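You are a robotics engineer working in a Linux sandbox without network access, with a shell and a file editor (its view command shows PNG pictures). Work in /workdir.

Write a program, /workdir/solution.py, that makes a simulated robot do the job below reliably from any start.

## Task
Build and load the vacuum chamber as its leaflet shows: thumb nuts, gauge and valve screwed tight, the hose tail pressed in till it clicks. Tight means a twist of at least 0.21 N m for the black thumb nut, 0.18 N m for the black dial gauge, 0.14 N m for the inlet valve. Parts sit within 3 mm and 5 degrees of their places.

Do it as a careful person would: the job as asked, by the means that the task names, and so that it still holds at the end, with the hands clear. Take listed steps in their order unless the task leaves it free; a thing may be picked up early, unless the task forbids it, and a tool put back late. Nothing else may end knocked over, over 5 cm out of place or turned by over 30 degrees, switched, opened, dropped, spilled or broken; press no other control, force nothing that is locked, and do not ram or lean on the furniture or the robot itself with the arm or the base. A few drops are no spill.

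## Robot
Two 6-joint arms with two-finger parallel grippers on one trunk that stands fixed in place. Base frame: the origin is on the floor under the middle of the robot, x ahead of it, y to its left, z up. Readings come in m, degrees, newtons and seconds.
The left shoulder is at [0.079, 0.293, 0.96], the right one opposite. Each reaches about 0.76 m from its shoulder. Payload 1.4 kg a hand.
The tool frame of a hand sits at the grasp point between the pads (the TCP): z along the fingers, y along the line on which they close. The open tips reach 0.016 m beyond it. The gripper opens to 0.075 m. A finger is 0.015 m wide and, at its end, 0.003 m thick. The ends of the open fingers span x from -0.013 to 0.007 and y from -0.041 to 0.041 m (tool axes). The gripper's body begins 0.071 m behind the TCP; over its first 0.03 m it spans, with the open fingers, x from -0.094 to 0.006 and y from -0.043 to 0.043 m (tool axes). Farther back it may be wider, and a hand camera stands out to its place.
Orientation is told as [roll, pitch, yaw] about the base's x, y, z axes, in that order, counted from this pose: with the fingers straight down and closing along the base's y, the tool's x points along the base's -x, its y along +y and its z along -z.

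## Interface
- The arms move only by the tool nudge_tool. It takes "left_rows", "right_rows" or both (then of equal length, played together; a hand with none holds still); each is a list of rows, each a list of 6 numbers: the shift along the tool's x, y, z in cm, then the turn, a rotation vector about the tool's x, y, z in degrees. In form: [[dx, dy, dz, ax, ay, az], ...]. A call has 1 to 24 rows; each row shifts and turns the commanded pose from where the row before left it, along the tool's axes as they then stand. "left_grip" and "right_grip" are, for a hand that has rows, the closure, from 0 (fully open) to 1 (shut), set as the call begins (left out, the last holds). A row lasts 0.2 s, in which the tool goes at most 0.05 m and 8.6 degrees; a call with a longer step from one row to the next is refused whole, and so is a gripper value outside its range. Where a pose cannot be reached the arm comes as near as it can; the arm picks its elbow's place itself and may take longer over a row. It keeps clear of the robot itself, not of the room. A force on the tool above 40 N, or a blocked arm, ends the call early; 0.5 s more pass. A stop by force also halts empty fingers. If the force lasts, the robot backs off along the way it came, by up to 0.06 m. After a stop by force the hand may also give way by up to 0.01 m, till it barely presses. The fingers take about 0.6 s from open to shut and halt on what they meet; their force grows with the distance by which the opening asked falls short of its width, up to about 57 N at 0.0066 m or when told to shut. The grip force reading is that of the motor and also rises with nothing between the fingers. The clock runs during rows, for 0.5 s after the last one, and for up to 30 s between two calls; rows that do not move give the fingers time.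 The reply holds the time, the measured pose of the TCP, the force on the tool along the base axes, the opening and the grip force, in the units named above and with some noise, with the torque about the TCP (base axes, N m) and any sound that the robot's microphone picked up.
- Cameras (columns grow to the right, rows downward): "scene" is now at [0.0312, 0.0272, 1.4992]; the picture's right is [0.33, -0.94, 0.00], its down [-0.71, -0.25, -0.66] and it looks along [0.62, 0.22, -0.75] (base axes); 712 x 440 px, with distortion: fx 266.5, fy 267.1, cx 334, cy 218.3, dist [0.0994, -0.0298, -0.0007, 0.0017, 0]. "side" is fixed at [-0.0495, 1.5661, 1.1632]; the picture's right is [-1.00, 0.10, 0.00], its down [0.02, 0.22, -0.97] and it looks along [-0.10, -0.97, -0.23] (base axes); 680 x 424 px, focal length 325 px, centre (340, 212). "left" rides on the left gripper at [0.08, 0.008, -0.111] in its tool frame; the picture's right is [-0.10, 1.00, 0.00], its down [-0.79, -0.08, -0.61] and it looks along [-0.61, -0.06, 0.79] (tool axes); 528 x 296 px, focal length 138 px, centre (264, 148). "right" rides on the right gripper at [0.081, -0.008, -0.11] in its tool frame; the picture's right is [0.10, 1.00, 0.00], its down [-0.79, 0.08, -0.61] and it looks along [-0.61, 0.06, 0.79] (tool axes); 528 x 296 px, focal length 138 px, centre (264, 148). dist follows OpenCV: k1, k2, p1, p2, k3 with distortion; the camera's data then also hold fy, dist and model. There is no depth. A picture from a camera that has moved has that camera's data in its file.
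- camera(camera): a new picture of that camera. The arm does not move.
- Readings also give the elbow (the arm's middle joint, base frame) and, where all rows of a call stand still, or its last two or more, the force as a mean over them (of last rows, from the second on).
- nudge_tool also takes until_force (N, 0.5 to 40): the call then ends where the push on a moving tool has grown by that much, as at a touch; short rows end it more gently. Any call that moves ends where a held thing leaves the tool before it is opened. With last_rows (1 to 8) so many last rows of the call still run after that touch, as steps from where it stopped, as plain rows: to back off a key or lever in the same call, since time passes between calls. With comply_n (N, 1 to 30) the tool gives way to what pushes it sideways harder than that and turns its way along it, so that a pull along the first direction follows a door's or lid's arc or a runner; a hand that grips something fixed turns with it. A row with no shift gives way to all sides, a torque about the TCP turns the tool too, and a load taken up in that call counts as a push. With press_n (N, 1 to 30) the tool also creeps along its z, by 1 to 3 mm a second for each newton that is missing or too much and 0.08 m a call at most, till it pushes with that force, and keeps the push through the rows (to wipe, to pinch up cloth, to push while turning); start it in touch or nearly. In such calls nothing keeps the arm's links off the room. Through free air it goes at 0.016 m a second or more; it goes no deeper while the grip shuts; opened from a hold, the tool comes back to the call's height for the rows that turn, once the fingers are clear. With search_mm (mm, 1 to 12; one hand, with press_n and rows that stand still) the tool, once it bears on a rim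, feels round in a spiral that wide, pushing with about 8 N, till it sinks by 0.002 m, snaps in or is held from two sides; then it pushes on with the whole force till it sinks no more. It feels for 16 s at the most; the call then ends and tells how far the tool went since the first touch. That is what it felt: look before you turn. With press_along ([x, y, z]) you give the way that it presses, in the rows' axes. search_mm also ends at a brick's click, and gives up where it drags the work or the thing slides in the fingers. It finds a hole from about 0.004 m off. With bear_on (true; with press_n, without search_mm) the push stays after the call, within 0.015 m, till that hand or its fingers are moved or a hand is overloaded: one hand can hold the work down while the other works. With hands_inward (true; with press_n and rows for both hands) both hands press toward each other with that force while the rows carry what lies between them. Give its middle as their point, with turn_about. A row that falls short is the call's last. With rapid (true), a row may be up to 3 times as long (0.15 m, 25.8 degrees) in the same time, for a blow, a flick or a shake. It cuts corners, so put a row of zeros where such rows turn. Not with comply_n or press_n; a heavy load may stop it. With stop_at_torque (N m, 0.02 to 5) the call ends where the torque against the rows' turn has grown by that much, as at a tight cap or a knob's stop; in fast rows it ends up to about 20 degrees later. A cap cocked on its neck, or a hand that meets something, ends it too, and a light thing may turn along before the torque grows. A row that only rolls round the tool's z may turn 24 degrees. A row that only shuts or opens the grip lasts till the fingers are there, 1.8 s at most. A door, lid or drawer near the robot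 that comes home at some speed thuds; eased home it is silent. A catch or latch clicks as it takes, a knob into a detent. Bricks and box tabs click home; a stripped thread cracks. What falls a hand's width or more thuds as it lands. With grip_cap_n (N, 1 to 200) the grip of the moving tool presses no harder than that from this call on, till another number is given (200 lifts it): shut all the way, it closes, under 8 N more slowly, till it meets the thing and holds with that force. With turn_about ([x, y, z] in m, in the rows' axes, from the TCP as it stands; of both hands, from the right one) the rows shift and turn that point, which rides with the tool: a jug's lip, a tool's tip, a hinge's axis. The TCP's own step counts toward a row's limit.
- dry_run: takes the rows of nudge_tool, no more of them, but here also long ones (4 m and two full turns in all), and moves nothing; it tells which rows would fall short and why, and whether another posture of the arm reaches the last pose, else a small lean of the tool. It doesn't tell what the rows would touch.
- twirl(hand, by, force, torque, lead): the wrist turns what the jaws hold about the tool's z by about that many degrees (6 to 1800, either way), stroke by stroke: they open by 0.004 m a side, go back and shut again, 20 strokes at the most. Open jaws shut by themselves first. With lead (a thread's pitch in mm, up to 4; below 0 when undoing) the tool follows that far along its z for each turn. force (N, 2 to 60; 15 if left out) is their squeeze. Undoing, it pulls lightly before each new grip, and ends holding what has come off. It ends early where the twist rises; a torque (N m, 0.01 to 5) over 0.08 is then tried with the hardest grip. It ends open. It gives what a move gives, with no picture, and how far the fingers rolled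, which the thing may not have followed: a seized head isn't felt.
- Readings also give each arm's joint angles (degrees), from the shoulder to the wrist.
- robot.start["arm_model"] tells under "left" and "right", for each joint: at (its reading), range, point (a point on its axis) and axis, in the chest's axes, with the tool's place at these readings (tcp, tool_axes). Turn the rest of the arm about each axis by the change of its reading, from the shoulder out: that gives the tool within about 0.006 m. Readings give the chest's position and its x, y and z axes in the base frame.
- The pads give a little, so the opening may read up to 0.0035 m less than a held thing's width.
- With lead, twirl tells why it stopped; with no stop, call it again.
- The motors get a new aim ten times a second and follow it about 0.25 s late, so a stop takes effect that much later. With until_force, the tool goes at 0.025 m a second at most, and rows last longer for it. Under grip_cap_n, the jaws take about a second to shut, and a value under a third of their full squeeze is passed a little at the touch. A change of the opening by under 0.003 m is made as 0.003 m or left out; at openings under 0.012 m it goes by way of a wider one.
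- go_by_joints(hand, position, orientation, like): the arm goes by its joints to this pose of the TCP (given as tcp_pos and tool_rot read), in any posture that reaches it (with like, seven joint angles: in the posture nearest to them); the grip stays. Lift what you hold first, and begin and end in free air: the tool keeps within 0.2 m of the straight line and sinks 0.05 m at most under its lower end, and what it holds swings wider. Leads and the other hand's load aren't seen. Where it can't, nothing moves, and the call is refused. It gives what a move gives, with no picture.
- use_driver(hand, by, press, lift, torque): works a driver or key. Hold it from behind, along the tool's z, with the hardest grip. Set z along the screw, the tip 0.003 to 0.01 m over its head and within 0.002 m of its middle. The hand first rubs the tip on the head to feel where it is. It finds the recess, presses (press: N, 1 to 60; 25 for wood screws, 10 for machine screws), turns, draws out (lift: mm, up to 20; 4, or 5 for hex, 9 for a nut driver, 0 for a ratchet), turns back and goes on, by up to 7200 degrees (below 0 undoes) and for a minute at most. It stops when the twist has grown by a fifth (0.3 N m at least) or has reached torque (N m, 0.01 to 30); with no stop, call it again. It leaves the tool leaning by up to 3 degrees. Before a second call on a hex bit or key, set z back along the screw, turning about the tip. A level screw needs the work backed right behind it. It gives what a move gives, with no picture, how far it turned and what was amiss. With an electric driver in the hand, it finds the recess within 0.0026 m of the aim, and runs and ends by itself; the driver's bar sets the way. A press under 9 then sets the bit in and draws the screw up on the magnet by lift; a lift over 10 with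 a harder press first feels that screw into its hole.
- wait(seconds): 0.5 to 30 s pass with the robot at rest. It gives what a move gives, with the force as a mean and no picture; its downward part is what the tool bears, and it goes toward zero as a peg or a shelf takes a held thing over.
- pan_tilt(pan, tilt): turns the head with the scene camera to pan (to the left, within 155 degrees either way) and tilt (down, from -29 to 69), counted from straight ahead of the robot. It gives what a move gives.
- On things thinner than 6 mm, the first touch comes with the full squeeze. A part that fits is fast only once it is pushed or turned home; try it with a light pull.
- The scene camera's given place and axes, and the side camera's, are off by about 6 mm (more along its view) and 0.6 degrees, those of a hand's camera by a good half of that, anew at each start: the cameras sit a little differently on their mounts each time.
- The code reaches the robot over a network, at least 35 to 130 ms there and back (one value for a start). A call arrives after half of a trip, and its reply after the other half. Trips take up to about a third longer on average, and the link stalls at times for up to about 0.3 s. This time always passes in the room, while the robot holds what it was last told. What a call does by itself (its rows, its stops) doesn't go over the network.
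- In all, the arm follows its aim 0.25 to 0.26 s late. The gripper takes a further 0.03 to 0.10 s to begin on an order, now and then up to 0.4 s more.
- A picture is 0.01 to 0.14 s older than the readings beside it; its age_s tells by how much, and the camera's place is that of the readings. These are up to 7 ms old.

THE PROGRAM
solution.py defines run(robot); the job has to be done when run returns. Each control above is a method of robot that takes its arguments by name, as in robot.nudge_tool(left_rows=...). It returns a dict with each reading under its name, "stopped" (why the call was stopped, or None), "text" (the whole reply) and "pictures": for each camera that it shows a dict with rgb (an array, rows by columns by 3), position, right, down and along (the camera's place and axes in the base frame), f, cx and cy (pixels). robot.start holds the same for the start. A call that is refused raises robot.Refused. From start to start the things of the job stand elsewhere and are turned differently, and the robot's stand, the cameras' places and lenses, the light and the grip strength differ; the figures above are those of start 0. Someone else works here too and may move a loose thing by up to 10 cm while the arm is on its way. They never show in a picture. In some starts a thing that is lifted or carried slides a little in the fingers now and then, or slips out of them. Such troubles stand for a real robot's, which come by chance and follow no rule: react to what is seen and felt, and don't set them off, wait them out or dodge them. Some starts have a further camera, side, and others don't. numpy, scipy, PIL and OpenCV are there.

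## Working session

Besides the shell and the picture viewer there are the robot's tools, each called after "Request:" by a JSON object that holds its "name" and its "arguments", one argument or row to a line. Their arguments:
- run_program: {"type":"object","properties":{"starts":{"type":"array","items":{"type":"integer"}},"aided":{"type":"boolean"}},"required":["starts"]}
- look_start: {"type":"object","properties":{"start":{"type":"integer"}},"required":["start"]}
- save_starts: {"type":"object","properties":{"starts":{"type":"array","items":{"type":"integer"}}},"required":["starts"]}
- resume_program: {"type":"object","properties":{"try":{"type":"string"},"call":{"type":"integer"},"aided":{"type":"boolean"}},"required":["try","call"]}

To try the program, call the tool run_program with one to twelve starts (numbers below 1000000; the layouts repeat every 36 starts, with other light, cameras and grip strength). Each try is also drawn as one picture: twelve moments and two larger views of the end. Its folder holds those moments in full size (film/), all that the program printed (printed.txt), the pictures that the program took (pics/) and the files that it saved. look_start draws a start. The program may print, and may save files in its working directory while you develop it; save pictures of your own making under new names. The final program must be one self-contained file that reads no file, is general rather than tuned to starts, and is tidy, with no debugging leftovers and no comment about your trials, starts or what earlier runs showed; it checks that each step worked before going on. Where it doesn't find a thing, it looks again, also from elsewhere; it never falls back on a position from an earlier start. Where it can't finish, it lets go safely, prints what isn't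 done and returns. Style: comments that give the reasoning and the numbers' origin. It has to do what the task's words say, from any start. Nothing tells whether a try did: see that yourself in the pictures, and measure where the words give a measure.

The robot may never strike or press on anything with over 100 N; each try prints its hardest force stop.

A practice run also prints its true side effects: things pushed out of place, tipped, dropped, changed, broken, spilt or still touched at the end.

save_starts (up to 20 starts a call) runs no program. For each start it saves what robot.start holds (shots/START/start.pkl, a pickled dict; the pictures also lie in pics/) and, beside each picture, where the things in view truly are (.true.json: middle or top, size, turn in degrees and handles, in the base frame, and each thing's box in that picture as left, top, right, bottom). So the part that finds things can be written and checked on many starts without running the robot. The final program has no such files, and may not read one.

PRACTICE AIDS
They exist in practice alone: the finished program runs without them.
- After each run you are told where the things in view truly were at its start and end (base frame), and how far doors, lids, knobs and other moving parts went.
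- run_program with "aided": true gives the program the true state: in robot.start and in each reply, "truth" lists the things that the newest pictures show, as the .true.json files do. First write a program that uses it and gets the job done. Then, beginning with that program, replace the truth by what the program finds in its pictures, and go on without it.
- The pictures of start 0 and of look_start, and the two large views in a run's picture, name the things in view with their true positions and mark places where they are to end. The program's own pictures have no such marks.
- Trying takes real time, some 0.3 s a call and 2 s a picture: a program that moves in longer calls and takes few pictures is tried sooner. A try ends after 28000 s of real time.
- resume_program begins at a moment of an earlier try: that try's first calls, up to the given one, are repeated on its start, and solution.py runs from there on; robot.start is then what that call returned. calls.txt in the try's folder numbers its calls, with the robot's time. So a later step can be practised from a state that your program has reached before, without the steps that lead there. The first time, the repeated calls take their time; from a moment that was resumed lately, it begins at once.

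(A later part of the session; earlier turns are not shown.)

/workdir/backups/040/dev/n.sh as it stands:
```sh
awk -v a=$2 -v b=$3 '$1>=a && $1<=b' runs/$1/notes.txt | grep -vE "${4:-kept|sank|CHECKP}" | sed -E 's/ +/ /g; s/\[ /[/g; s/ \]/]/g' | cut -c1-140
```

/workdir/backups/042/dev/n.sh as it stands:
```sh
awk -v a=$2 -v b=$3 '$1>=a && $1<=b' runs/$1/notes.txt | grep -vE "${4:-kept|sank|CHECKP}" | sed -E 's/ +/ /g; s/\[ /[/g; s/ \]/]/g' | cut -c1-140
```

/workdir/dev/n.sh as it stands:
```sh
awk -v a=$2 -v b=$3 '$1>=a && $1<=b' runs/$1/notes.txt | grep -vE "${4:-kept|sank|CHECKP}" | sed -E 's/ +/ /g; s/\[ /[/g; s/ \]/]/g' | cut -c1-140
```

```bash
cd /workdir && cat src/c_vision.py && cat dev/lib.py
```

```text
# ---------------------------------------------------------------------------
# Pictures, and fitting a part's edges to them
# ---------------------------------------------------------------------------

def sample(image, pixels):
    shape = pixels.shape[:-1]
    u, v = pixels.reshape(shape[0], -1, 2).astype(np.float32).transpose(2, 0, 1)
    out = cv2.remap(image, u, v, cv2.INTER_CUBIC, borderMode=cv2.BORDER_REPLICATE)
    return out.reshape(shape + image.shape[2:])


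class View:
    """One picture as a pinhole camera at the pose T (x right, y down, z ahead)."""

    def __init__(self, picture):
        self.f = picture["f"]
        self.middle = np.array([picture["cx"], picture["cy"]]) - 0.5  # counted from pixel centres
        self.K = np.array([[self.f, 0, self.middle[0]], [0, self.f, self.middle[1]], [0, 0, 1]])
        self.rgb = np.ascontiguousarray(picture["rgb"])
        self.free = np.ones(self.rgb.shape[:2], np.uint8)  # 0 where the robot is in the way
        if "dist" in picture:
            lens = self.K.copy()
            lens[1, 1] = picture.get("fy", self.f)
            maps = cv2.initUndistortRectifyMap(lens, np.array(picture["dist"], float), None, self.K,
                                               self.free.shape[::-1], cv2.CV_32FC1)
            self.rgb = cv2.remap(self.rgb, *maps, cv2.INTER_CUBIC)
            self.free = cv2.erode(cv2.remap(self.free, *maps, cv2.INTER_NEAREST), np.ones((5, 5)))
        axes = np.array([picture["right"], picture["down"], picture["along"]]).T
        self.T = pose(Rotation.from_matrix(axes).as_matrix(), picture["position"])
        self.arm = self.shares = None
        self.hands = []  # other hands that stood in the picture, as (solids, pose)
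        self.balance(np.ones(3))

    def balance(self, gains):
        self.balanced = rgb = self.rgb.astype(np.float32) * np.asarray(gains, np.float32)
        light = rgb.mean(2)
        self.colour = cv2.GaussianBlur(np.dstack([light, rgb[..., 0] - rgb[..., 1], rgb[..., 2] - light]),
                                       (0, 0), 0.5)
        self.du, self.dv = (cv2.Scharr(self.colour, -1, *d) / 32 for d in ((1, 0), (0, 1)))

    def pixels(self, points):
        """Pixels of points in the camera's axes; those behind it land far outside."""
        ahead = points[..., 2:] > 0.01
        return np.where(ahead, points[..., :2] / np.maximum(points[..., 2:], 0.01) * self.f + self.middle, -99)

    def project(self, points):
        return self.pixels(apply(inverse(self.T), points))

    def rays(self, pixels):
        flat_rays = np.concatenate([(pixels - self.middle) / self.f, np.ones(pixels.shape[:-1] + (1,))], -1)
        return unit(flat_rays @ self.T[:3, :3].T)

    def usable(self, pixels):
        rows, columns = self.free.shape
        u, v = np.moveaxis(np.round(pixels).astype(int), -1, 0)
        inside = (u > 1) & (u < columns - 2) & (v > 1) & (v < rows - 2)
        return inside & (self.free[np.clip(v, 0, rows - 1), np.clip(u, 0, columns - 1)] > 0)

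    def cover(self, points, margin=2):
        """Mark the convex hull of these points (camera axes) as not usable."""
        points = points[points[:, 2] > 0.011]
        if len(points) > 2:
            hull = cv2.convexHull(np.round(np.clip(self.pixels(points), -3000, 3000)).astype(np.int32))
            cv2.fillConvexPoly(self.free, hull, 0)
            cv2.polylines(self.free, [hull], True, 0, 2 * margin)


def unhidden(points, eye, things):
    """Which points the eye sees past things, given as (solids, pose)."""
    shown = np.ones(len(points), bool)
    for solids, T in things:
        there, eye_there = apply(inverse(T), points), apply(inverse(T), eye)
        for solid in solids:
            if not solid.clear and shown.any():
                shown[shown] = ~solid.hides(there[shown], eye_there)
    return shown


class Outline:
    """The edges of solids at the pose T that a view can see, as short samples."""

    def __init__(self, view, solids, T, others=(), masked=True):
        self.view, self.to_camera = view, inverse(view.T) @ T
        eye = inverse(self.to_camera)[:3, 3]
        curves = [(s, c) for s in solids for c in s.curves(eye)]
        per_curve = lambda values: np.repeat(np.array(values, float), [len(c) for _, c in curves], 0)
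        data = np.vstack([c for _, c in curves])
        points, along, inward, faces = data[:, :3], data[:, 3:6], data[:, 6:9], data[:, 9]
        pixels = self.pixels(points)
        shown = (faces > 0) | (per_curve([s.clear for s, _ in curves]) > 0)
        shown[shown] = unhidden(points[shown], eye, [(solids, np.eye(4))])
        self.whole = max(shown.sum(), 1)
        shown &= view.usable(pixels) if masked else pixels[:, 0] > 0
        shown[shown] = unhidden(apply(T, points[shown]), view.T[:3, 3], [*others, *view.hands])
        # A crease close beside an outline would only be drawn to that stronger edge.
        crease = faces == 2
        if (shown & crease).any() and (shown & ~crease).any():
            gap = cKDTree(pixels[shown & ~crease]).query(pixels[shown & crease])[0]
            shown[shown & crease] = gap > 2.5
        step = self.pixels(points + 1e-4 * along) - pixels
        normals = unit(step[:, ::-1] * [1, -1])
        normals[np.sum(normals * (self.pixels(points + 1e-4 * inward) - pixels), 1) < 0] *= -1
        tones = per_curve([(0, 0, 0) if s.tone is None else s.tone for s, _ in curves])
        tones[crease] = 0
        # Samples closer than a pixel and a half share their evidence.
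        weights = per_curve([s.weight for s, _ in curves]) * np.where(crease, 0.5, 1)
        weights *= np.clip(norm(step) * 1e4 * 1.5 * MM, 0.1, 1.5) / 1.5
        self.all_points, self.shown = points, shown
        self.points, self.at, self.normals = points[shown], pixels[shown], normals[shown]
        self.tones, self.weights = tones[shown], weights[shown]
        self.curve = per_curve(range(len(curves)))[shown]

    def pixels(self, points):
        return self.view.pixels(apply(self.to_camera, points))

    def strength(self, gradient):
        """Edge strength from colour gradients (sample, position, channel)."""
        signed = np.einsum("npc,nc->np", gradient, self.tones)
        return np.where(self.tones.any(1)[:, None], signed, norm(gradient))

    def measure(self, reach):
        """Offset in pixels to the picture's edge along each normal, and its clarity."""
        offsets = np.arange(-reach - 0.5, reach + 0.75, 0.25)
        at = self.at[:, None] + offsets[:, None] * self.normals[:, None]
        own = (sample(self.view.du, at) * self.normals[:, None, :1]
               + sample(self.view.dv, at) * self.normals[:, None, 1:])
        # Pooling along the curve lifts faint edges over the grain and the wood's streaks.
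        pooled, count = own.copy(), np.ones(len(own))
        for k in (1, 2):
            near = (self.curve[k:] == self.curve[:-k]) & (norm(self.at[k:] - self.at[:-k]) < 8)
            pooled[k:] += own[:-k] * near[:, None, None]
            pooled[:-k] += own[k:] * near[:, None, None]
            count[k:] += near
            count[:-k] += near
        strength = np.maximum(self.strength(pooled / count[:, None, None]), 0)
        inner = strength[:, 1:-1]
        peaks = (inner >= strength[:, :-2]) & (inner > strength[:, 2:])
        merit = peaks * np.sqrt(inner) * np.exp(-(offsets[1:-1] / reach) ** 2)
        best, rows = merit.argmax(1) + 1, np.arange(len(merit))
        before, peak, after = (strength[rows, best + k] for k in (-1, 0, 1))
        offset = offsets[best] + 0.125 * (before - after) / np.minimum(before - 2 * peak + after, -1e-6)
        clarity = np.clip((peak - 1.5) / 6, 0, 1) * (merit.max(1) > 0)  # the grain gives about 1.5
        return np.where(clarity > 0, offset, 0), clarity

    def jacobian(self):
        """Pixels along the normals per shift and turn of the part, in its own axes."""
        p = apply(self.to_camera, self.points)
        slope = np.column_stack([self.normals, -np.sum(self.normals * p[:, :2], 1) / p[:, 2]])
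        slope = (slope * self.view.f / p[:, 2:]) @ self.to_camera[:3, :3]
        return np.column_stack([slope, np.cross(self.points, slope)])

    def evidence(self, at):
        """How well edges run through the samples if they lay at these pixels (sample, trial, 2)."""
        rows, columns = self.view.free.shape
        u, v = np.moveaxis(np.round(at).astype(int), -1, 0)
        u, v = np.clip(u, 0, columns - 1), np.clip(v, 0, rows - 1)
        du, dv, n = self.view.du[v, u], self.view.dv[v, u], self.normals[:, None]
        across = self.strength(du * n[..., :1] + dv * n[..., 1:])
        merit = np.clip(across - 0.5 * np.abs(self.strength(du * n[..., 1:] - dv * n[..., :1])), 0, 8)
        return self.weights @ merit / self.weights.sum()

    def best_shift(self, radius):
        """The shift in whole pixels that puts the outline on the most edges."""
        steps = np.arange(-radius, radius + 1)
        shifts = np.stack(np.meshgrid(steps, steps), -1).reshape(-1, 2)
        merit = self.evidence(self.at[:, None] + shifts) * (1 - 0.1 * (norm(shifts) / radius) ** 2)
        return shifts[merit.argmax()], merit.max()

    def best_slide(self, T, radius):
        """The same for a level shift of the part, which stands at T, by up to `radius`."""
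        pixel = norm(apply(self.to_camera, self.points.mean(0))) / self.view.f
        steps = np.linspace(-radius, radius, 2 * int(min(radius / pixel, 25)) + 3)
        shifts = np.stack(np.meshgrid(steps, steps, 0), -1).reshape(-1, 3)
        merit = self.evidence(self.pixels(self.points[:, None] + shifts @ T[:3, :3]))
        merit *= 1 - 0.1 * (norm(shifts) / radius) ** 2
        return shifts[merit.argmax()], merit.max()


def level_spread(T, spread):
    """The covariance, in the axes of T, of shifts (mm) and turns (degrees) along the base's axes."""
    to_part = np.kron(np.eye(2), T[:3, :3].T) * spread * np.repeat([MM, DEG], 3)
    return to_part @ to_part.T


class Fit:
    """A part's pose from its edges in some views, held toward a prior.

    `spread` is the prior's standard deviation of shift (mm) and turn (degrees) in the
    part's axes, or its covariance. `match` is the share of the visible edges that were
    found where the pose puts them, and `seen` the share of the part in the best view.
    `odds` weighs the edges found against the way from the prior, to choose between fits.
    """

    def __init__(self, views, solids, T, spread, others=(), reaches=(4, 3, 2, 1.5, 1.5), start=None,
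                 masked=True):
        spread = np.array(spread, float)
        covariance = spread if spread.ndim == 2 else np.diag((spread * np.repeat([MM, DEG], 3)) ** 2)
        prior = np.linalg.inv(covariance)
        self.T, self.information = T if start is None else start, prior
        for reach in reaches:
            outlines = [Outline(view, solids, self.T, others, masked) for view in views]
            outlines = [o for o in outlines if len(o.at) > 5]
            if not outlines:
                self.match = self.seen = self.odds = 0.0
                return
            offset, clarity = np.hstack([o.measure(reach) for o in outlines])
            J, weights = np.vstack([o.jacobian() for o in outlines]), np.hstack([o.weights for o in outlines])
            back = inverse(self.T) @ T
            home, step = np.r_[back[:3, 3], turn_vector(back)], np.zeros(6)
            for _ in range(6):
                miss = offset - J @ step
                # Neighbouring samples share their errors, so each counts as 0.7 px, not 0.3.
                w = weights * clarity / (1 + (miss / (0.4 * reach)) ** 2) ** 2 / 0.7 ** 2
                self.information = J.T @ (J * w[:, None]) + prior
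                step = np.linalg.solve(self.information, J.T @ (w * offset) + prior @ home)
            self.T = self.T @ nudged(step)
            self.match = weights @ (clarity * (np.abs(miss) < 0.7)) / weights.sum()
            self.odds = weights @ (clarity * np.exp(-(miss / 0.6) ** 2)) - 0.5 * (step - home) @ prior @ (step - home)
            self.seen = max(len(o.at) / o.whole for o in outlines)
"""dev: loads src/*.py into one namespace and adds offline helpers"""
import glob, pickle, sys, os, json
sys.path.insert(0,'/workdir/dev')
for _f in sorted(glob.glob('/workdir/src/*.py')): exec(compile(open(_f).read(),_f,'exec'))
from mont import mont
np.set_printoptions(precision=3,suppress=True,linewidth=170)
def read_tool(s,h): return pose(Rotation.from_euler('xyz',s[h+'_tool_rot'],degrees=True).as_matrix()@FINGERS_DOWN,s[h+'_tcp_pos'])
def draw(v,items,scale=3,boxsize=None,centre=None,masked=True,rot=False,col=(255,0,255)):
    im=cv2.resize(v.rgb,None,fx=scale,fy=scale,interpolation=cv2.INTER_CUBIC); U=[np.zeros((0,2))]
    for m,T in items:
        o=Outline(v,m,T,[i for i in items if i[0] is not m and not isinstance(i[0][0],Wire)],masked); U.append(o.at)
        for u in (o.at+.5)*scale-.5: cv2.circle(im,(int(round(u[0])),int(round(u[1]))),0 if scale<4 else 1,col,-1)
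    if boxsize is not None:
        U=np.vstack(U); c=v.project(np.array(centre)) if centre is not None else (U.min(0)+U.max(0))/2 if len(U) else v.middle
        bw,bh=(boxsize,boxsize) if np.isscalar(boxsize) else boxsize
        x0=int(np.clip(c[0]*scale-bw/2,0,im.shape[1]-bw)); y0=int(np.clip(c[1]*scale-bh/2,0,im.shape[0]-bh)); im=im[y0:y0+bh,x0:x0+bw]
    return np.ascontiguousarray(im[::-1,::-1] if rot else im)
def shape_fit(views,poses,make,P,free,reach=1.5,iters=4,spread=(1,1,1,.2,.2,.2),masked=True,others=(),quiet=False):
    """shape parameters (mm) and one pose per view, each held toward its start"""
    P0=list(poses); W=np.diag(1/(np.array(spread)*np.repeat([MM,DEG],3))**2)
    for it in range(iters):
        nf=len(free); H=np.zeros((nf,nf)); bb=np.zeros(nf); st=[]; ss=0;sw=0
        for v,To,Tp in zip(views,poses,P0):
            mk=(lambda P: make(P,v)) if make.__code__.co_argcount==2 else make
            o=Outline(v,mk(P),To,others,masked); eye=inverse(o.to_camera)[:3,3]; Js=[]
            if len(o.at)<6: st.append((np.zeros((6,6)),np.zeros((6,nf)),np.zeros(6))); continue
            for k in free:
                X2=np.vstack([c for s in mk({**P,k:P[k]+1e-4}) for c in s.curves(eye)])[:,:3]
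                Js.append(((o.pixels(X2[o.shown])-o.at)*o.normals).sum(1)/1e-4 if len(X2)==len(o.shown) else np.zeros(len(o.at)))
            Js=np.stack(Js,1); d,w=o.measure(reach); w=o.weights*w/(1+(d/(reach*.5))**2)**2/.25; J=o.jacobian(); back=inverse(To)@Tp
            A=np.linalg.inv(J.T@(J*w[:,None])+W); B=J.T@(Js*w[:,None]); c=J.T@(w*d)+W@np.r_[back[:3,3],turn_vector(back)]
            H+=Js.T@(Js*w[:,None])-B.T@A@B; bb+=Js.T@(w*d)-B.T@A@c; st.append((A,B,c)); ss+=(w*d*d).sum(); sw+=w.sum()
        x=np.linalg.solve(H+np.eye(nf)*.3,bb)
        P={**P,**{k:P[k]+dx for k,dx in zip(free,x)}}; poses=[To@nudged(A@(c-B@x)) for To,(A,B,c) in zip(poses,st)]
    if not quiet: print({k:round(float(P[k]),2) for k in free},'rms',round(np.sqrt(ss/sw),3))
    return P,poses
def ortho(V,To,z,ext,res=.25,centre=(0,0),mode='median',hide=None):
    xs=np.arange(-ext,ext,res)+res/2; X=np.stack(np.meshgrid(xs+centre[0],-xs+centre[1]),-1); X=np.dstack([X,np.full(X.shape[:2],z)])*MM; out=[]
    for k,v in enumerate(V):
        T=To[k] if isinstance(To,list) else To
        uv=v.project(apply(T,X)); im=sample(v.rgb,uv).astype(np.float32); im[~v.usable(uv)]=np.nan; out.append(im)
    import warnings; warnings.simplefilter('ignore')
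    return np.nan_to_num((np.nanmedian if mode=='median' else np.nanmean)(out,0)).clip(0,255).astype(np.uint8)
def ticks(im,x0,y1,res,step=10):
    h,w=im.shape[:2]; im=np.ascontiguousarray(im)
    for x in np.arange(np.ceil(x0/step)*step,x0+w*res,step): u=int((x-x0)/res); cv2.line(im,(u,0),(u,8),(255,0,255)); cv2.putText(im,f'{x:.0f}',(u-8,20),0,.35,(255,0,255))
    for y in np.arange(np.floor(y1/step)*step,y1-h*res,-step): u=int((y1-y)/res); cv2.line(im,(0,u),(8,u),(255,0,255)); cv2.putText(im,f'{y:.0f}',(10,u+4),0,.35,(255,0,255))
    return im
class FakeLink:
    def __init__(s,start): s.readings=dict(start); s.pic=None
    def call(s,name,**k): return {'pictures':s.pic}
def replay(run,start=None):
    """arms and views of a logged run"""
    L=pickle.load(open(f'/workdir/runs/{run}/log.pkl','rb'))
    st=L[0]['start'] if 'start' in L[0] else pickle.load(open(f'/workdir/shots/{start}/start.pkl','rb'))
    link=FakeLink(st); arms={h:Arm(link,h) for h in ('left','right')}; V=[]
    for i,l in enumerate(L):
        if l['name']=='camera':
            c=l['args']['camera']; link.readings.update(l['state']); link.pic=l['pics']
            V.append(arms[c].look() if c in arms else View(l['pics'][c])); V[-1].index=i; V[-1].state=l['state']
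    return L,arms,V
def load1():
    """start 1 close-ups (009) and base views (006), bundle adjusted"""
    L,arms,V=replay('009_start1',1); L6,_,V6=replay('006_start1',1)
    cal,P,P6=pickle.load(open('/workdir/runs/009_start1/cal.pkl','rb'))
    for h in arms: arms[h].offsets,arms[h].mount=cal[h]
    for v,T in zip(V+V6,P+P6): v.T=T
    return arms,V,V6
def sideview(v,T,xr,zr,res=.25,y=0,step=None):
    """picture resampled on the plane y=const of frame T (mm)"""
    xs=np.arange(xr[0],xr[1],res)+res/2; zs=np.arange(zr[1],zr[0],-res)-res/2
    X,Z=np.meshgrid(xs,zs); P=np.dstack([X,0*X+y,Z])*MM
    uv=v.project(apply(T,P)); im=sample(v.rgb,uv); im[~v.usable(uv)]=0
    return ticks(im,xr[0],zr[1],res,step or (10 if res<.6 else 50))
def facing(v,x,y,z=.74):
    """frame at (x,y,z) whose -y points to the camera"""
    d=np.array([x,y])-v.T[:2,3]; return flat(x,y,z,np.arctan2(d[1],d[0])-np.pi/2)
def top(V,T,z,ext,res=.25,centre=(0,0),mode='median'): return ticks(ortho(V,T,z,ext,res,centre,mode),centre[0]-ext,centre[1]+ext,res)
def show(ims,cols,scale=1,out='/tmp/m.png'): mont([np.ascontiguousarray(i) for i in ims],cols,scale,rot=False,out=out)
def nearest(V,p,n,margin=12):
    vs=[v for v in V if v.arm and v.usable(v.project(np.array(p))+np.array([[0,0],[margin,0],[-margin,0],[0,margin],[0,-margin]])).all()]
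    return sorted(vs,key=lambda v:apply(inverse(v.T),p)[2])[:n]
def measure_part(V,make,P,T,free,n=12,others=(),h=.01,spread=(4,4,3,.5,.5,3),reaches=(4,3,2,1.5,1.5),masked=True):
    vs=nearest(V,T[:3,3]+h*EZ,n)
    for i in range(2):
        f=Fit(vs,make(P),T,spread,others,reaches=reaches if i==0 else (2,1.5),start=None if i==0 else f.T)
        P,poses=shape_fit(vs,[f.T]*len(vs),make,P,free,reach=2 if i==0 else 1.5,iters=4,spread=(1,1,1,.2,.2,.2),others=others,quiet=i==0)
    print('  at',f.T[:3,3]*1000,'yaw',yaw_of(f.T)/DEG,'tilt',tilt_of(f.T)/DEG,'match',round(f.match,2),len(vs))
    return P,vs,poses
from PIL import Image
def load_log(run):
    d=glob.glob(f'/workdir/runs/{int(run):03d}_*')[0] if str(run).isdigit() else f'/workdir/runs/{run}'
    L=pickle.load(open(d+'/log.pkl','rb')); state={}
    fs={c:sorted(glob.glob(d+f'/pics/*_{c}.png'),key=lambda f:int(os.path.basename(f).split('_')[0])) for c in ('left','right','scene','side')}
    for l in L:
        state={**state,**l['reply']}; l['state']=state
        for c,p in (l['reply'].get('pictures') or {}).items():
            if fs[c]: p['file']=fs[c].pop(0)
    return L
def with_rgb(pics): return {c:{**p,'rgb':np.array(Image.open(p['file']).convert('RGB'))} for c,p in pics.items() if 'file' in p}
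def log_views(L,cal=None):
    link=FakeLink({**L[0]['reply'],'pictures':with_rgb(L[0]['reply']['pictures'])}); arms={h:Arm(link,h) for h in ('left','right')}; V=[]
    if cal:
        for h in arms: arms[h].offsets,arms[h].mount,arms[h].chain.root=cal[h]
    for l in L:
        if l['name']=='camera':
            c=l['args']['camera']; link.readings.update(l['state']); link.pic=with_rgb(l['reply']['pictures'])
            V.append(arms[c].look() if c in arms else View(link.pic[c])); V[-1].n=l['n']; V[-1].state=l['state']
    return arms,V
KIND={'chamber base':'base','flat black gasket':'black gasket','red rim gasket':'red gasket','clear chamber tube':'tube','white blank cradle':'cradle','steel sinker weight':'sinker','chamber lid':'lid','maple pen blank':'blank','wide steel washer':'washer','blue sealing ring':'ring','black thumb nut':'nut'}
def truth(s):
    out={}
    for f in glob.glob(f'/workdir/shots/{s}/pics/*.true.json'):
        for t in json.load(open(f))['things']:
            k=KIND.get(t['name'],t['name']); T=flat(*t['centre'][:2],t['foot_top_z'][0],t['yaw']*DEG)
            if k=='lid': T=T@flat(0,-.0125,0)
            if not any(norm(T[:3,3]-U[:3,3])<.005 for U in out.get(k,[])): out.setdefault(k,[]).append(T)
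    return out
exec(open('/workdir/dev/tail.py').read().replace('Link.call=_call',''))
def note(*a): print(*[f'{x:.2f}' if isinstance(x,float) else x for x in a])
def checkpoint(*a): pass
def snapshot(*a): pass
class NoRobot: start={}
def load_state(run,n,cls=None):
    d=glob.glob(f'/workdir/runs/{int(run):03d}_*')[0] if str(run).isdigit() else f'/workdir/runs/{run}'
    return undump(cls or globals().get('Job',Cell),NoRobot(),pickle.load(open(f'{d}/state_{n}.pkl','rb')))
def view_at(L,c,n):
    l=[l for l in L if l['n']==n and l['name']=='camera'][0]; side=l['args']['camera']
    c.link.readings.update(l['state']); pics=with_rgb(l['reply']['pictures']); c.link.call=lambda *a,**k:{'pictures':pics}
    v=c.look({a.side:a for a in c.arms}.get(side)); v.n=n; return v
def cams(L): return [(l['n'],l['args']['camera'][0]) for l in L if l['name']=='camera']
def crop(v,p,scale=8,size=(640,480),items=(),rot=True):
    return draw(v,list(items),scale,size,np.array(p),rot=rot)
def load_snaps(run): return {d['n']:d for d in pickle.load(open(f'/workdir/runs/{run}/snaps.pkl','rb'))}
def from_snap(L,d):
    """cell, worker, seat and the views of one sight_seat"""
    d=copy.deepcopy(d); c=undump(Job,NoRobot(),d); s=dict(d['seat']); kind,T,eyes=s.pop('kind'),s.pop('T'),s.pop('eyes')
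    seat=Seat.__new__(Seat); seat.__dict__.update(s); seat.target=Thing(kind,T) if kind in('rod','port') else c.one(kind)
    V=[view_at(L,c,d['n']+1+k) for k in range(len(eyes))]; seat.eyes=[v.arm for v in V]
    return c,V[0].arm,seat,V
def true_at(L,n):
    out={}
    for t in [l for l in L if l['n']==n][0]['reply'].get('truth') or []: out.setdefault(KIND.get(t['name'],t['name']),[]).append(t)
    return out
def scatter(x,y,c=None,ylim=None,size=(500,400),title=''):
    x,y=np.array(x,float),np.array(y,float); w,h=size; im=np.full((h,w,3),255,np.uint8); x0,x1=np.percentile(x,[0,100]); y0,y1=ylim or (y.min(),y.max())
    U=lambda a:int(30+(a-x0)/(x1-x0)*(w-40)); V=lambda b:int(h-20-(b-y0)/(y1-y0)*(h-30))
    for a in np.linspace(x0,x1,7): cv2.line(im,(U(a),0),(U(a),h-20),(220,)*3); cv2.putText(im,f'{a:.1f}',(U(a)-12,h-6),0,.35,(0,0,0))
    for b in np.linspace(y0,y1,7): cv2.line(im,(30,V(b)),(w,V(b)),(220,)*3); cv2.putText(im,f'{b:.1f}',(0,V(b)+4),0,.35,(0,0,0))
    for k,(a,b) in enumerate(zip(x,y)): t=0 if c is None else float(np.clip(c[k],0,1)); cv2.circle(im,(U(a),V(b)),1,(int(255*t),0,int(255*(1-t))),-1)
    cv2.putText(im,title,(40,20),0,.5,(0,0,0)); return im
```

```bash
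cd /workdir && cat src/d_arm.py
```

```text
# ---------------------------------------------------------------------------
# One arm: its true pose, and moves that allow for its soft, sticky joints.
# A joint is a spring with dry friction: it trails its aim by a fixed angle while
# it slides and stands still inside that band. So the rows are worked out in joint
# space, with the aim led by that angle, and end with the aim in the band's middle.
# ---------------------------------------------------------------------------

# These figures are fitted to aims and readings of moves through free air.
TRAIL = np.array([0.59, 0.66, 0.48, 1.04, 1.02, 0.77]) * DEG  # aim minus reading, sliding without load
TRAIL_GROWTH = np.array([0, 0.124, 0.109, 0.24, 0, 0]) * DEG  # per N m of load
SAG = np.array([0, 0.031, 0.042, 0.1, 0, 0]) * DEG  # per N m of the arm's own weight
DRAG = np.array([0.2, 0.2, 0.2, 1.0, 1.0, 1.0])  # viscous lag, in rows
STIFFNESS = np.array([80.0, 80, 80, 10, 10, 10])  # N m / rad
FLEX = np.array([0, 0, 0, 0.35, 0.6, 0.6]) * DEG  # bend past the encoder, per N m
WEIGHTS = {"tube": 2.07, "lid": 2.9, "sinker": 1.35, "gauge": 0.85, "valve": 1.1, "red gasket": 0.35}  # N
FULL_OPENING = 75 * MM
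ROW_SHIFT, ROW_TURN, CALL_ROWS = 0.049, 8.4 * DEG, 24  # just inside the limits of nudge_tool
ROW_UNITS = np.repeat([0.01, DEG], 3)


class Link:
    """The robot's calls, keeping the newest readings and the sounds heard."""

    def __init__(self, robot):
        self.robot, self.readings, self.sounds = robot, dict(robot.start), ""

    def call(self, name, **arguments):
        try:
            reply = getattr(self.robot, name)(**arguments)
        except self.robot.Refused as refusal:
            raise Failed(f"{name} was refused: {refusal}") from None
        self.readings.update(reply)
        self.sounds += str(reply.get("heard") or "")
        return reply

    def heard(self, *words):
        """Whether there was such a sound since this was last asked."""
        sounds, self.sounds = self.sounds, ""
        return any(word in sounds for word in words)


class Arm:
    def __init__(self, link, side):
        self.link, self.side, self.chain, self.as_read = link, side, Chain(side), Chain(side)
        self.offsets, self.flex = np.zeros(6), FLEX.copy()  # true minus read joint angles; see Calibration
        self.aim, self.astray = self.read(), True  # the joint angles aimed at; whether that is only a guess
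        self.mount = inverse(self.chain.tool(self.aim)) @ View(link.readings["pictures"][side]).T
        self.left_over = np.eye(4)  # from the pose that the rows add up to, to that of the aim
        self.trail, self.slides = TRAIL.copy(), np.zeros(6)  # as this arm has it; from how many slides that is known
        self.kick = np.full((6, 2), 0.3 * DEG)  # how far past its band a pulse just frees a joint, each way
        self.closure, self.held, self.grasp = 0.0, None, None
        self.corrections = {}  # by kind of anchor: the last one that its camera needed
        self.in_hand = self.as_taken = np.eye(4)  # the held part in the tool's axes: now, and when gripped

    def reading(self, name):
        return np.array(self.link.readings[f"{self.side}_{name}"])

    def read_tool(self):
        axes = Rotation.from_euler("xyz", self.reading("tool_rot"), degrees=True).as_matrix() @ FINGERS_DOWN
        return pose(axes, self.reading("tcp_pos"))

    def read(self):
        """The angles are read to 0.1 degrees and the TCP to 0.1 mm; together they give about 0.03."""
        q = self.reading("joint angles")[JOINTS] * DEG
        T, J, told = self.as_read.tool(q), self.as_read.jacobian(q), self.read_tool()
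        miss = np.r_[np.zeros(6), 4 * (told - T)[:3, 3], turn_vector(told @ inverse(T))]
        return q + np.linalg.lstsq(np.vstack([np.eye(6), 4 * J[:3], J[3:]]), miss, rcond=None)[0]

    def error(self, q):
        return self.offsets + self.flex * self.chain.loads(q)

    @property
    def q(self):
        read = self.read()
        return read + self.error(read)

    @property
    def tool(self):
        return self.chain.tool(self.q)

    @property
    def opening(self):
        return float(self.reading("opening"))

    @property
    def frame(self):
        return self.in_hand if self.held else np.eye(4)

    @property
    def part(self):
        return self.tool @ self.frame

    @property
    def holds(self):
        return self.held is not None and self.opening > max(1 * MM, self.grasp.width - 5 * MM)

    @property
    def at_ease(self):
        return np.abs(self.aim - self.neutral(self.read())).max() < 0.8 * DEG

    def room(self, q):
        """The least angle between true joint angles and the ends of their ranges; -1 if unreachable."""
        read = q - self.offsets
        room = np.minimum(read - LOWEST, HIGHEST - read)
        room[..., 2] -= 20 * DEG  # the elbow is straight at 14 degrees, and of no use near there
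        return np.nan_to_num(room.min(-1), nan=-1.0)

    def send(self, aims, **options):
        """Play joint aims as rows, split where a step is too long."""
        aims = np.clip(np.vstack([self.aim, aims]), LOWEST + 0.2 * DEG, HIGHEST - 0.2 * DEG)
        aims[0], aims[:, 2] = self.aim, np.maximum(aims[:, 2], 17 * DEG)
        while True:
            poses = self.chain.tool(aims)
            steps = inverse(poses[:-1]) @ poses[1:]
            counts = np.maximum(norm(steps[:, :3, 3]) / ROW_SHIFT, norm(turn_vector(steps)) / ROW_TURN)
            counts = np.ceil(counts / (3 if options.get("rapid") else 1))
            if counts.max() <= 1:
                break
            aims = np.vstack([aims[0]] + [np.linspace(a, b, max(int(n), 1) + 1)[1:]
                                          for a, b, n in zip(aims, aims[1:], counts)])
        rows = [self.row(step) for step in steps]
        for first in range(0, len(rows), CALL_ROWS):
            reply = self.link.call("nudge_tool", **{f"{self.side}_rows": rows[first:first + CALL_ROWS],
                                                    f"{self.side}_grip": self.closure}, **options)
            if reply["stopped"] or "out of reach" in reply["text"]:
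                self.aim, self.astray = self.read(), True
                raise Failed(f"the {self.side} arm was stopped: {reply['stopped'] or 'out of reach'}")
        self.aim = aims[-1]

    def row(self, step):
        """The robot takes a row to two decimals; what that leaves over goes into the next one that moves."""
        if np.allclose(step, np.eye(4)):
            return [0.0] * 6
        step = self.left_over @ step
        row = np.round(np.r_[step[:3, 3], turn_vector(step)] / ROW_UNITS, 2)
        self.left_over = inverse(nudged(row * ROW_UNITS)) @ step
        return row.tolist()

    def realign(self):
        """After a stop the robot aims at where the arm then stood, which is not read. An absolute move sets it anew."""
        if self.astray:
            self.aim, self.astray = self.read(), False
            self.left_over = inverse(self.read_tool()) @ self.as_read.tool(self.aim)
            self.link.call("go_by_joints", hand=self.side, position=self.reading("tcp_pos").tolist(),
                           orientation=self.reading("tool_rot").tolist(), like=self.reading("joint angles").tolist())

    def band(self, read):
        """Middle and half width of the band of aims in which each joint stands still at these readings."""
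        own, load = self.chain.loads(read), np.zeros(6)
        if self.held:
            middle = apply(self.in_hand, self.held.corners.mean(0))
            load = -self.chain.jacobian(read, middle)[2] * WEIGHTS.get(self.held.kind, 0)
        return read - SAG * own - load / STIFFNESS, self.trail + TRAIL_GROWTH * np.abs(own + load)

    def neutral(self, read):
        return self.band(read)[0]

    def follow(self, path, push=None, at=(0, 0, 0), hold=2, wait=False, learn=True, **options):
        """Run along true joint angles, one a row.

        `push` is a wrench (tool on work, at a point of the tool) to build up on the way and keep,
        or several, spread evenly over the rows. With `wait`, the fingers get to their opening first.
        """
        start = self.read()
        path = np.vstack([start, path - self.error(np.asarray(path))])
        still = np.abs(path - start).max(0) < 0.1 * DEG
        path[:, still] = start[still]
        steps = np.diff(path, axis=0)
        speed = np.vstack([0 * start, (steps[:-1] + steps[1:]) / 2, 0 * start])
        way = np.zeros_like(path)
        for k in range(len(steps)):
            moving = np.clip(steps[k] / (0.03 * DEG), -1, 1)
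            way[k + 1] = np.where(np.abs(moving) < 1, np.clip(way[k] + moving, -1, 1), moving)
        way[0] = way[1]
        middles, widths = np.swapaxes([self.band(q) for q in path], 0, 1)
        aims = middles + widths * way + DRAG * speed
        aims = np.vstack([aims] + [aims[-1]] * hold)
        if push is not None:
            knots = np.array(push if np.ndim(push) == 2 else (np.zeros(6), push))
            rows = np.linspace(0, len(knots) - 1, len(aims))
            wrenches = np.column_stack([np.interp(rows, range(len(knots)), part) for part in knots.T])
            reads = [*path, *[path[-1]] * hold]
            aims = aims + [w @ self.chain.jacobian(q, at) / STIFFNESS for q, w in zip(reads, wrenches)]
        else:
            aims = np.vstack([aims, middles[-1]])
        if wait:  # a first row that stands still lasts that long; the robot takes it only from an arm at ease
            aims = np.vstack([[self.aim] if self.at_ease else [self.neutral(start)] * 3, aims])
        self.send(aims, **options)
        if push is not None or self.astray or not learn:
            return
        end = self.read()
        slid = (np.sum(steps[-4:] * way[-1], 0) > 0.2 * DEG) & (np.abs(end - start) > 0.15 * DEG)
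        slid &= np.abs(way[-1]) == 1
        # The mean of how far each joint fell short; more than half a degree is a touch, not friction.
        self.slides += slid
        self.trail += slid * way[-1] * np.clip(path[-1] - end, -0.5 * DEG, 0.5 * DEG) / (self.slides + 1.3)

    def timed(self, path, pace):
        """Rows along a joint path with a soft start and stop; `pace` is metres per row."""
        poses = self.chain.tool(path)
        steps = inverse(poses[:-1]) @ poses[1:]
        length = np.r_[0, np.cumsum(np.maximum(norm(steps[:, :3, 3]), 0.3 * norm(turn_vector(steps))) + 1e-9)]
        count = int(length[-1] / pace) + 2
        speed = np.minimum(np.minimum(np.arange(count) + 1, count - np.arange(count)), 3.0)
        at = np.cumsum(speed) / speed.sum() * length[-1]
        return np.column_stack([np.interp(at, length, joint) for joint in path.T])

    def line(self, goal, start=None, count=12):
        """Joint angles along the straight way of the tool to a pose."""
        start = self.tool if start is None else start
        share = np.linspace(0, 1, count)[:, None]
        poses = np.tile(np.eye(4), (count, 1, 1))
        poses[:, :3, 3] = start[:3, 3] + share * (goal[:3, 3] - start[:3, 3])
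        poses[:, :3, :3] = start[:3, :3] @ Rotation.from_rotvec(share * turn_vector(inverse(start) @ goal)).as_matrix()
        return self.chain.solve(poses)

    def move(self, goal, pace=0.008, **options):
        path = self.line(goal)
        if np.isnan(path).any() or self.room(path[-1]) < -0.5 * DEG:
            raise Failed(f"out of the {self.side} arm's reach")
        self.follow(self.timed(path, pace), **options)

    def rise(self, by):
        """Straight up, as far as the arm reaches. Far out the shoulder sticks hardest, so the height is checked."""
        goal = shifted(self.tool, by * EZ)
        for extra in (0, 2 * MM, 6 * MM):
            path = self.line(shifted(goal, extra * EZ))
            path = path[np.cumprod(self.room(path) > min(0, self.room(path[0]) - DEG)) > 0]
            if len(path) > 1 and goal[2, 3] - self.tool[2, 3] > min(5 * MM, by / 3):
                self.follow(self.timed(path, max(0.008, by / 12)))

    def rest(self, rows=1):
        """Put the aim in the middle of the bands where the arm stands: it then presses on nothing."""
        self.send([self.neutral(self.read())] * rows)

    def bear(self, read, point, force):
        """Aim past the posture `read`, so that a point of the tool presses with this force."""
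        aim = self.neutral(read) + force @ self.chain.jacobian(read, point)[:3] / STIFFNESS
        self.send(np.vstack([np.linspace(self.aim, aim, 5)[1:], aim, aim]))

    def set_opening(self, opening):
        """The fingers go there as the next move begins."""
        self.closure = float(np.clip(1 - opening / FULL_OPENING, 0, 1))

    def grip(self, opening, **options):
        self.set_opening(opening)
        self.send([self.aim] * 2, **options)

    # ----- fine moves of the held part's origin or, with an empty hand, of the TCP

    def swung(self, q, height):
        """Joint angles with it brought to a height by the shoulder alone."""
        q, point = q.copy(), self.frame[:3, 3]
        for _ in range(3):
            q[1] += (height - apply(self.chain.tool(q), point)[2]) / self.chain.jacobian(q, point)[2, 1]
        return q

    def dip(self, height):
        """Send it toward a height by the shoulder alone: the other joints stay stuck, so the way is known.
        It presses with about 0.4 N for each millimetre it is kept from."""
        self.follow(self.timed(np.linspace(self.q, self.swung(self.q, height), 5), 0.005), learn=False)

    def swing_to(self, height):
        """The same through free air, till it is there. A short way takes a little more, to free the joint."""
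        way = np.sign(height - self.part[2, 3])
        for extra in np.array([0, 0.7, 2, 4.5]) * MM:
            left = (height - self.part[2, 3]) * way
            if left < max((1.1 if way < 0 else 2) * MM, 0.6 * extra):
                return
            self.dip(height + way * extra)
            note("      sank", left * way * 1000, (self.part[2, 3] - height) * 1000, self.trail[1] / DEG)  #dev

    def landing(self, goal):
        """Where a dip to the height of `goal` would bring it."""
        return self.chain.tool(self.swung(self.q, goal[2, 3])) @ self.frame

    def landing_miss(self, goal):
        """Shift (x, y) and yaw from there to the goal."""
        landed = self.landing(goal)
        return np.r_[goal[:2, 3] - landed[:2, 3], turn_vector(goal @ inverse(landed))[2]]

    def jog(self, miss, lever, least):
        """One small step by `miss`; yaw counts as much as it moves a point at `lever`.

        The big joints jump by millimetres when they break free. The wrist's joints, given
        one-row pulses, step by about 0.45 of what the pulse has over their breakaway.
        """
        before, size = self.read(), 3 if lever else 2
        J = self.chain.jacobian(self.q, self.frame[:3, 3])[[0, 1, 5]] * [[1], [1], [lever]]
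        joints = max(([3, 4, 5][:size], [3, 0, 5][:size], [2, 4, 5][:size]),
                     key=lambda some: abs(np.linalg.det(J[:size, some])) * (4 if some[:2] == [3, 4] else 1))
        want, pulse, (middle, width) = np.zeros(6), np.zeros(6), self.band(before)
        want[joints] = np.linalg.solve(J[:size, joints], (miss * [1, 1, lever])[:size])
        joints = [j for j in joints if norm(J[:, j] * want[j]) > least]
        for j in joints:
            pulse[j] = np.sign(want[j]) * (width[j] + self.kick[j, int(want[j] > 0)] + 2.0 * min(abs(want[j]), DEG))
        self.send([middle + pulse, middle + np.clip(want, -0.5 * DEG, 0.5 * DEG)])
        moved = self.read() - before
        for j in joints:
            short = min(abs(want[j]), DEG) - moved[j] * np.sign(want[j])
            stuck = abs(moved[j]) < 0.06 * DEG
            self.kick[j, int(want[j] > 0)] += np.clip(0.8 * short + 0.1 * DEG * stuck, -0.4 * DEG, 0.4 * DEG)
        self.kick = np.clip(self.kick, -0.7 * width[:, None], 1.5 * width[:, None])

    def trim(self, goal, within, lever=0.0, tries=6):
        """Bring the landing miss under `within`, and keep clear of the goal's height meanwhile."""
        for _ in range(tries):
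            if norm(self.landing_miss(goal) * [1, 1, lever]) < within:
                return
            if (self.part - goal)[2, 3] < 2.5 * MM:  # the wrist lowers the tool as it steps inward
                self.swing_to(goal[2, 3] + 5 * MM)
            before = self.landing_miss(goal)  #dev
            self.jog(self.landing_miss(goal), lever, within / 2)
            note("      jogged", before * [1000, 1000, lever * 1000], self.landing_miss(goal) * [1000, 1000, lever * 1000])  #dev

    def hover(self, goal, height, aside=1.0):
        """The tool's pose from which sinking by `height` brings it to `goal`.

        That way is slanted; it is cut short where it would begin more than `aside` off the upright.
        """
        q = self.chain.solve(goal @ inverse(self.frame))
        if self.room(q) < -0.5 * DEG:
            raise Failed(f"out of the {self.side} arm's reach")
        way = self.chain.jacobian(q, self.frame[:3, 3])[:3, 1]
        height = min(height, aside * abs(way[2]) / (norm(way[:2]) + 1e-6))
        return self.chain.tool(self.swung(q, goal[2, 3] + height))

    def look(self):
        view = View(self.link.call("camera", camera=self.side)["pictures"][self.side])
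        view.arm, view.read, view.opening = self, self.read(), self.opening
        self.locate(view)
        for hull in hand_hulls(view.opening):
            view.cover(apply(inverse(self.mount), hull))
        return view

    def locate(self, view):
        view.tool = self.chain.tool(view.read + self.error(view.read))
        view.T = view.tool @ self.mount


# The finger in the tool's axes (mm), measured with both hands' cameras: at each z the
# x of its back edge and its thickness. Its front face is at x = 6, its pad is flat.
FINGER = np.array([(14.5, -9.8, 1.9), (8, -15.8, 3.1), (0, -21.6, 4.6), (-10, -28.1, 6.2),
                   (-25, -37.2, 12.4), (-45, -50.9, 20.8), (-71, -94, 24)])
FINGER_FRONT, FINGER_END = 6.0, 15.4
PAD_THICKNESS = 0.9  # the fingers look that much farther out than the opening reads
DARK = (-1, 0, 0)


def finger_outline(opening):
    wires, pad = [], opening / MM / 2 + PAD_THICKNESS
    for side in (1, -1):
        if pad > 10:
            wires.append(Wire([(x, side * pad, z) for z, x, _ in FINGER[:6]], (0, side, 0), DARK))
        wires.append(Wire([(FINGER_FRONT, side * (pad + t), z) for z, _, t in FINGER[:6]], (0, -side, 0), DARK))
        wires.append(Wire([(FINGER_FRONT, side * (pad + y), FINGER_END) for y in (0.3, 1.5)], -EZ, DARK))
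    return wires


def hand_hulls(opening):
    """Convex pieces of the hand that stand in its own camera's picture."""
    pad = opening / MM / 2 + PAD_THICKNESS
    hulls = [list(itertools.product((-94, 8), (-46, 46), (-71, -100))),
             list(itertools.product((-80, 20), (-36, 36), (-85, -135)))]
    for side, first in itertools.product((1, -1), range(len(FINGER) - 1)):
        hulls.append([(x, side * (pad + y), z + (z > 10)) for z, back, thick in FINGER[first:first + 2]
                      for x, y in ((back, 0), (FINGER_FRONT, 0), (FINGER_FRONT, thick))])
    return [np.array(hull, float) * MM for hull in hulls]


def hand_solids(opening, sign):
    """The hand as it hides things from other cameras, in the tool's axes."""
    sideways, pad = pose(turn(-90 * DEG * EX)), opening / MM / 2 + PAD_THICKNESS
    solids = [box((-95, 9), (-45, 45), (-100, -70)), Round(33, (-220, -100), at=(-44, 0)),
              box((68, 106), (8 * sign - 22, 8 * sign + 22), (-138, -100)), box((0, 70), (-10, 18), (-128, -112))]
    for (z0, back0, _), (z1, back1, thick) in ((FINGER[0], FINGER[3]), (FINGER[3], FINGER[5]), (FINGER[5], FINGER[6])):
        corners = [(back0 - 1, -z0 - 1.5), (FINGER_FRONT + 1, -z0 - 1.5), (FINGER_FRONT + 1, -z1), (back1 - 1, -z1)]
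        solids += [Prism(corners, y, frame=sideways) for y in ((pad, pad + thick), (-pad - thick, -pad))]
    return solids
```

```bash
cd /workdir && bash dev/n.sh 042_start38 380 470 "stops so|jogged|sank" | cut -c1-170 | head -70; ls runs/042_start38 | head -60 | tr '\n' ' '
```

```text
 380 under 4.06 at [-0.37 -0.01 -0.] [-0.64 0.84]
 381 down [-1.11 0.61 -0.41] [0.33 0.11 -0.43]
 386 anchor left [0.67 -1.7 1.18] [0.02 0.54 -0.01] 0.76 0.39
 386 anchor right [-1.21 3.3 2.82] [0.77 0.71 0.31] 0.78 0.28
 386 SITS red gasket [-1.67 1.63 1.05] [-0.25 0.29 0.] 0.91 0.95
 386 CHECKPOINT done red gasket wall 866 clock 694.30
 386 ASIDE lid right 2.17 4.97 42.00 [662.2 -109.8 751.5] yaw -85.8 tilt 0.0 [647.2 -63.7 752.] yaw -120.0 tilt 0.0
 388 sight lid [2.23 1.29 1.49] 0.17 0.80 0.88
 390 sight lid [0.01 -0.36 1.79] -0.00 0.81 0.83
 394 at grasp [0. 0.53 1.09] [0.49 0.18 0.22]
 395 opening 26.60 57.1
 397 held [-0.21 0.19 -0.34] [0.37 0.01 -0.14] 0.79 0.72 0.76 26.60
 404 PLAN lid right 2.80 42.00 26.00
 406 sight lid [1.26 0.31 -0.1] -4.65 0.36 0.82
 408 sight lid [2.8 -3.56 0.71] -4.40 0.39 0.75
 410 at grasp [0.36 1.79 0.95] [-0.13 -0.41 4.48]
 411 opening 26.60 57.2
 413 held [0.67 0.11 1.82] [-0.52 0.1 0.71] 0.50 0.08 0.69 26.60
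 413 CHECKPOINT took lid wall 913 clock 741.10
 415 watch 3.66 False [-38.29 206.74 61.45]
 417 anchor right [0.86 0.29 5.32] [0.71 0.14 0.05] 0.74 0.50
 417 held [0.38 0.09 0.18] [-0.42 -0.2 0.17] 0.48 0.38 0.69 26.60
 418 CHECKPOINT over lid wall 943 clock 760.00
 420 anchor right [0.35 0.3 6.04] [0.78 0.44 -0.2] 0.82 0.49
 420 anchor left [0.47 -1.97 0.53] [-0. 0.34 0.09] 0.79 0.20
 420 held [-0.57 -0.08 0.17] [-0.51 1.19 1.03] 0.43 0.30 0.84 26.60
 420 miss [1.52 -0.73] -1.38 askew 0.93 above 10.86
 424 anchor right [0.59 0.15 4.92] [0.75 0.18 -0.02] 0.82 0.49
 424 anchor left [0.55 -2.52 -0.29] [-0.36 0.29 0.07] 0.87 0.19
 424 held [0.33 0.08 -0.15] [0.15 -0.29 -0.39] 0.45 0.45 0.82 26.60
 424 miss [-0.43 0.51] 0.16 askew 0.53 above 6.29
 429 under -1.34 at [0.23 -0.09 -0.15] [1.15 0.02]
 432 anchor right [-0.46 1.51 5.43] [0.77 0.47 -0.07] 0.80 0.48
 432 anchor left [0.42 -1.85 0.67] [0.03 0.33 0.08] 0.86 0.19
 432 held [1.85 -0.26 0.24] [-0.25 1.16 -0.05] 0.48 0.34 0.82 26.60
 432 miss [-2.79 0.87] 0.18 askew 1.10 above 4.58
 440 under -1.82 at [-0.34 -0.01 -0.02] [-0.24 0.25]
 443 anchor right [-0.3 1.28 5.14] [0.75 0.27 0.04] 0.79 0.50
 443 anchor left [0.45 -1.62 0.77] [0.07 0.32 0.08] 0.84 0.19
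 443 held [-1.31 0.3 -0.49] [0.12 -0.34 0.89] 0.49 0.39 0.84 26.60
 443 miss [0.98 -1.86] -0.91 askew 1.68 above 5.71
 448 under -1.86 at [-0.66 -0.32 -0.24] [-0.29 -0.58]
 451 anchor right [-0.74 1.59 5.31] [0.79 0.37 0.06] 0.81 0.49
 451 anchor left [-0.03 -1.32 1.64] [0.22 0.56 0.19] 0.82 0.19
 451 held [-0.03 0.86 -0.47] [-0.35 -0.05 -0.44] 0.53 0.42 0.84 26.60
 451 miss [0.52 -0.41] 0.80 askew 1.20 above 5.57
 457 under 0.20 at [-0.25 -0.32 0.36] [0.96 -0.41]
 460 anchor right [-0.06 0.87 5.31] [0.73 0.38 0.05] 0.79 0.48
 460 anchor left [0.42 -1.64 0.94] [0.06 0.36 0.09] 0.87 0.19
 460 held [-2.11 -0.96 0.82] [0.12 0.07 0.3] 0.48 0.36 0.82 26.60
 460 miss [1.34 0.27] -0.66 askew 1.25 above 5.45
 467 under -1.01 at [0.19 0.47 -0.17] [-0.27 0.77]
calls.txt film film.png log.pkl notes.txt pics printed.txt snaps.pkl solution.py state_1001.pkl state_1005.pkl state_1020.pkl state_1109.pkl state_1115.pkl state_1136.pkl state_1146.pkl state_1151.pkl state_116.pkl state_1164.pkl state_1174.pkl state_1177.pkl state_1201.pkl state_1238.pkl state_125.pkl state_1260.pkl state_1264.pkl state_1283.pkl state_1337.pkl state_1342.pkl state_1364.pkl state_139.pkl state_147.pkl state_152.pkl state_169.pkl state_180.pkl state_186.pkl state_206.pkl state_216.pkl state_221.pkl state_240.pkl state_251.pkl state_256.pkl state_280.pkl state_289.pkl state_297.pkl state_313.pkl state_323.pkl state_333.pkl state_349.pkl state_358.pkl state_364.pkl state_386.pkl state_413.pkl state_418.pkl state_515.pkl state_521.pkl state_657.pkl state_679.pkl state_685.pkl state_779.pkl 
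```

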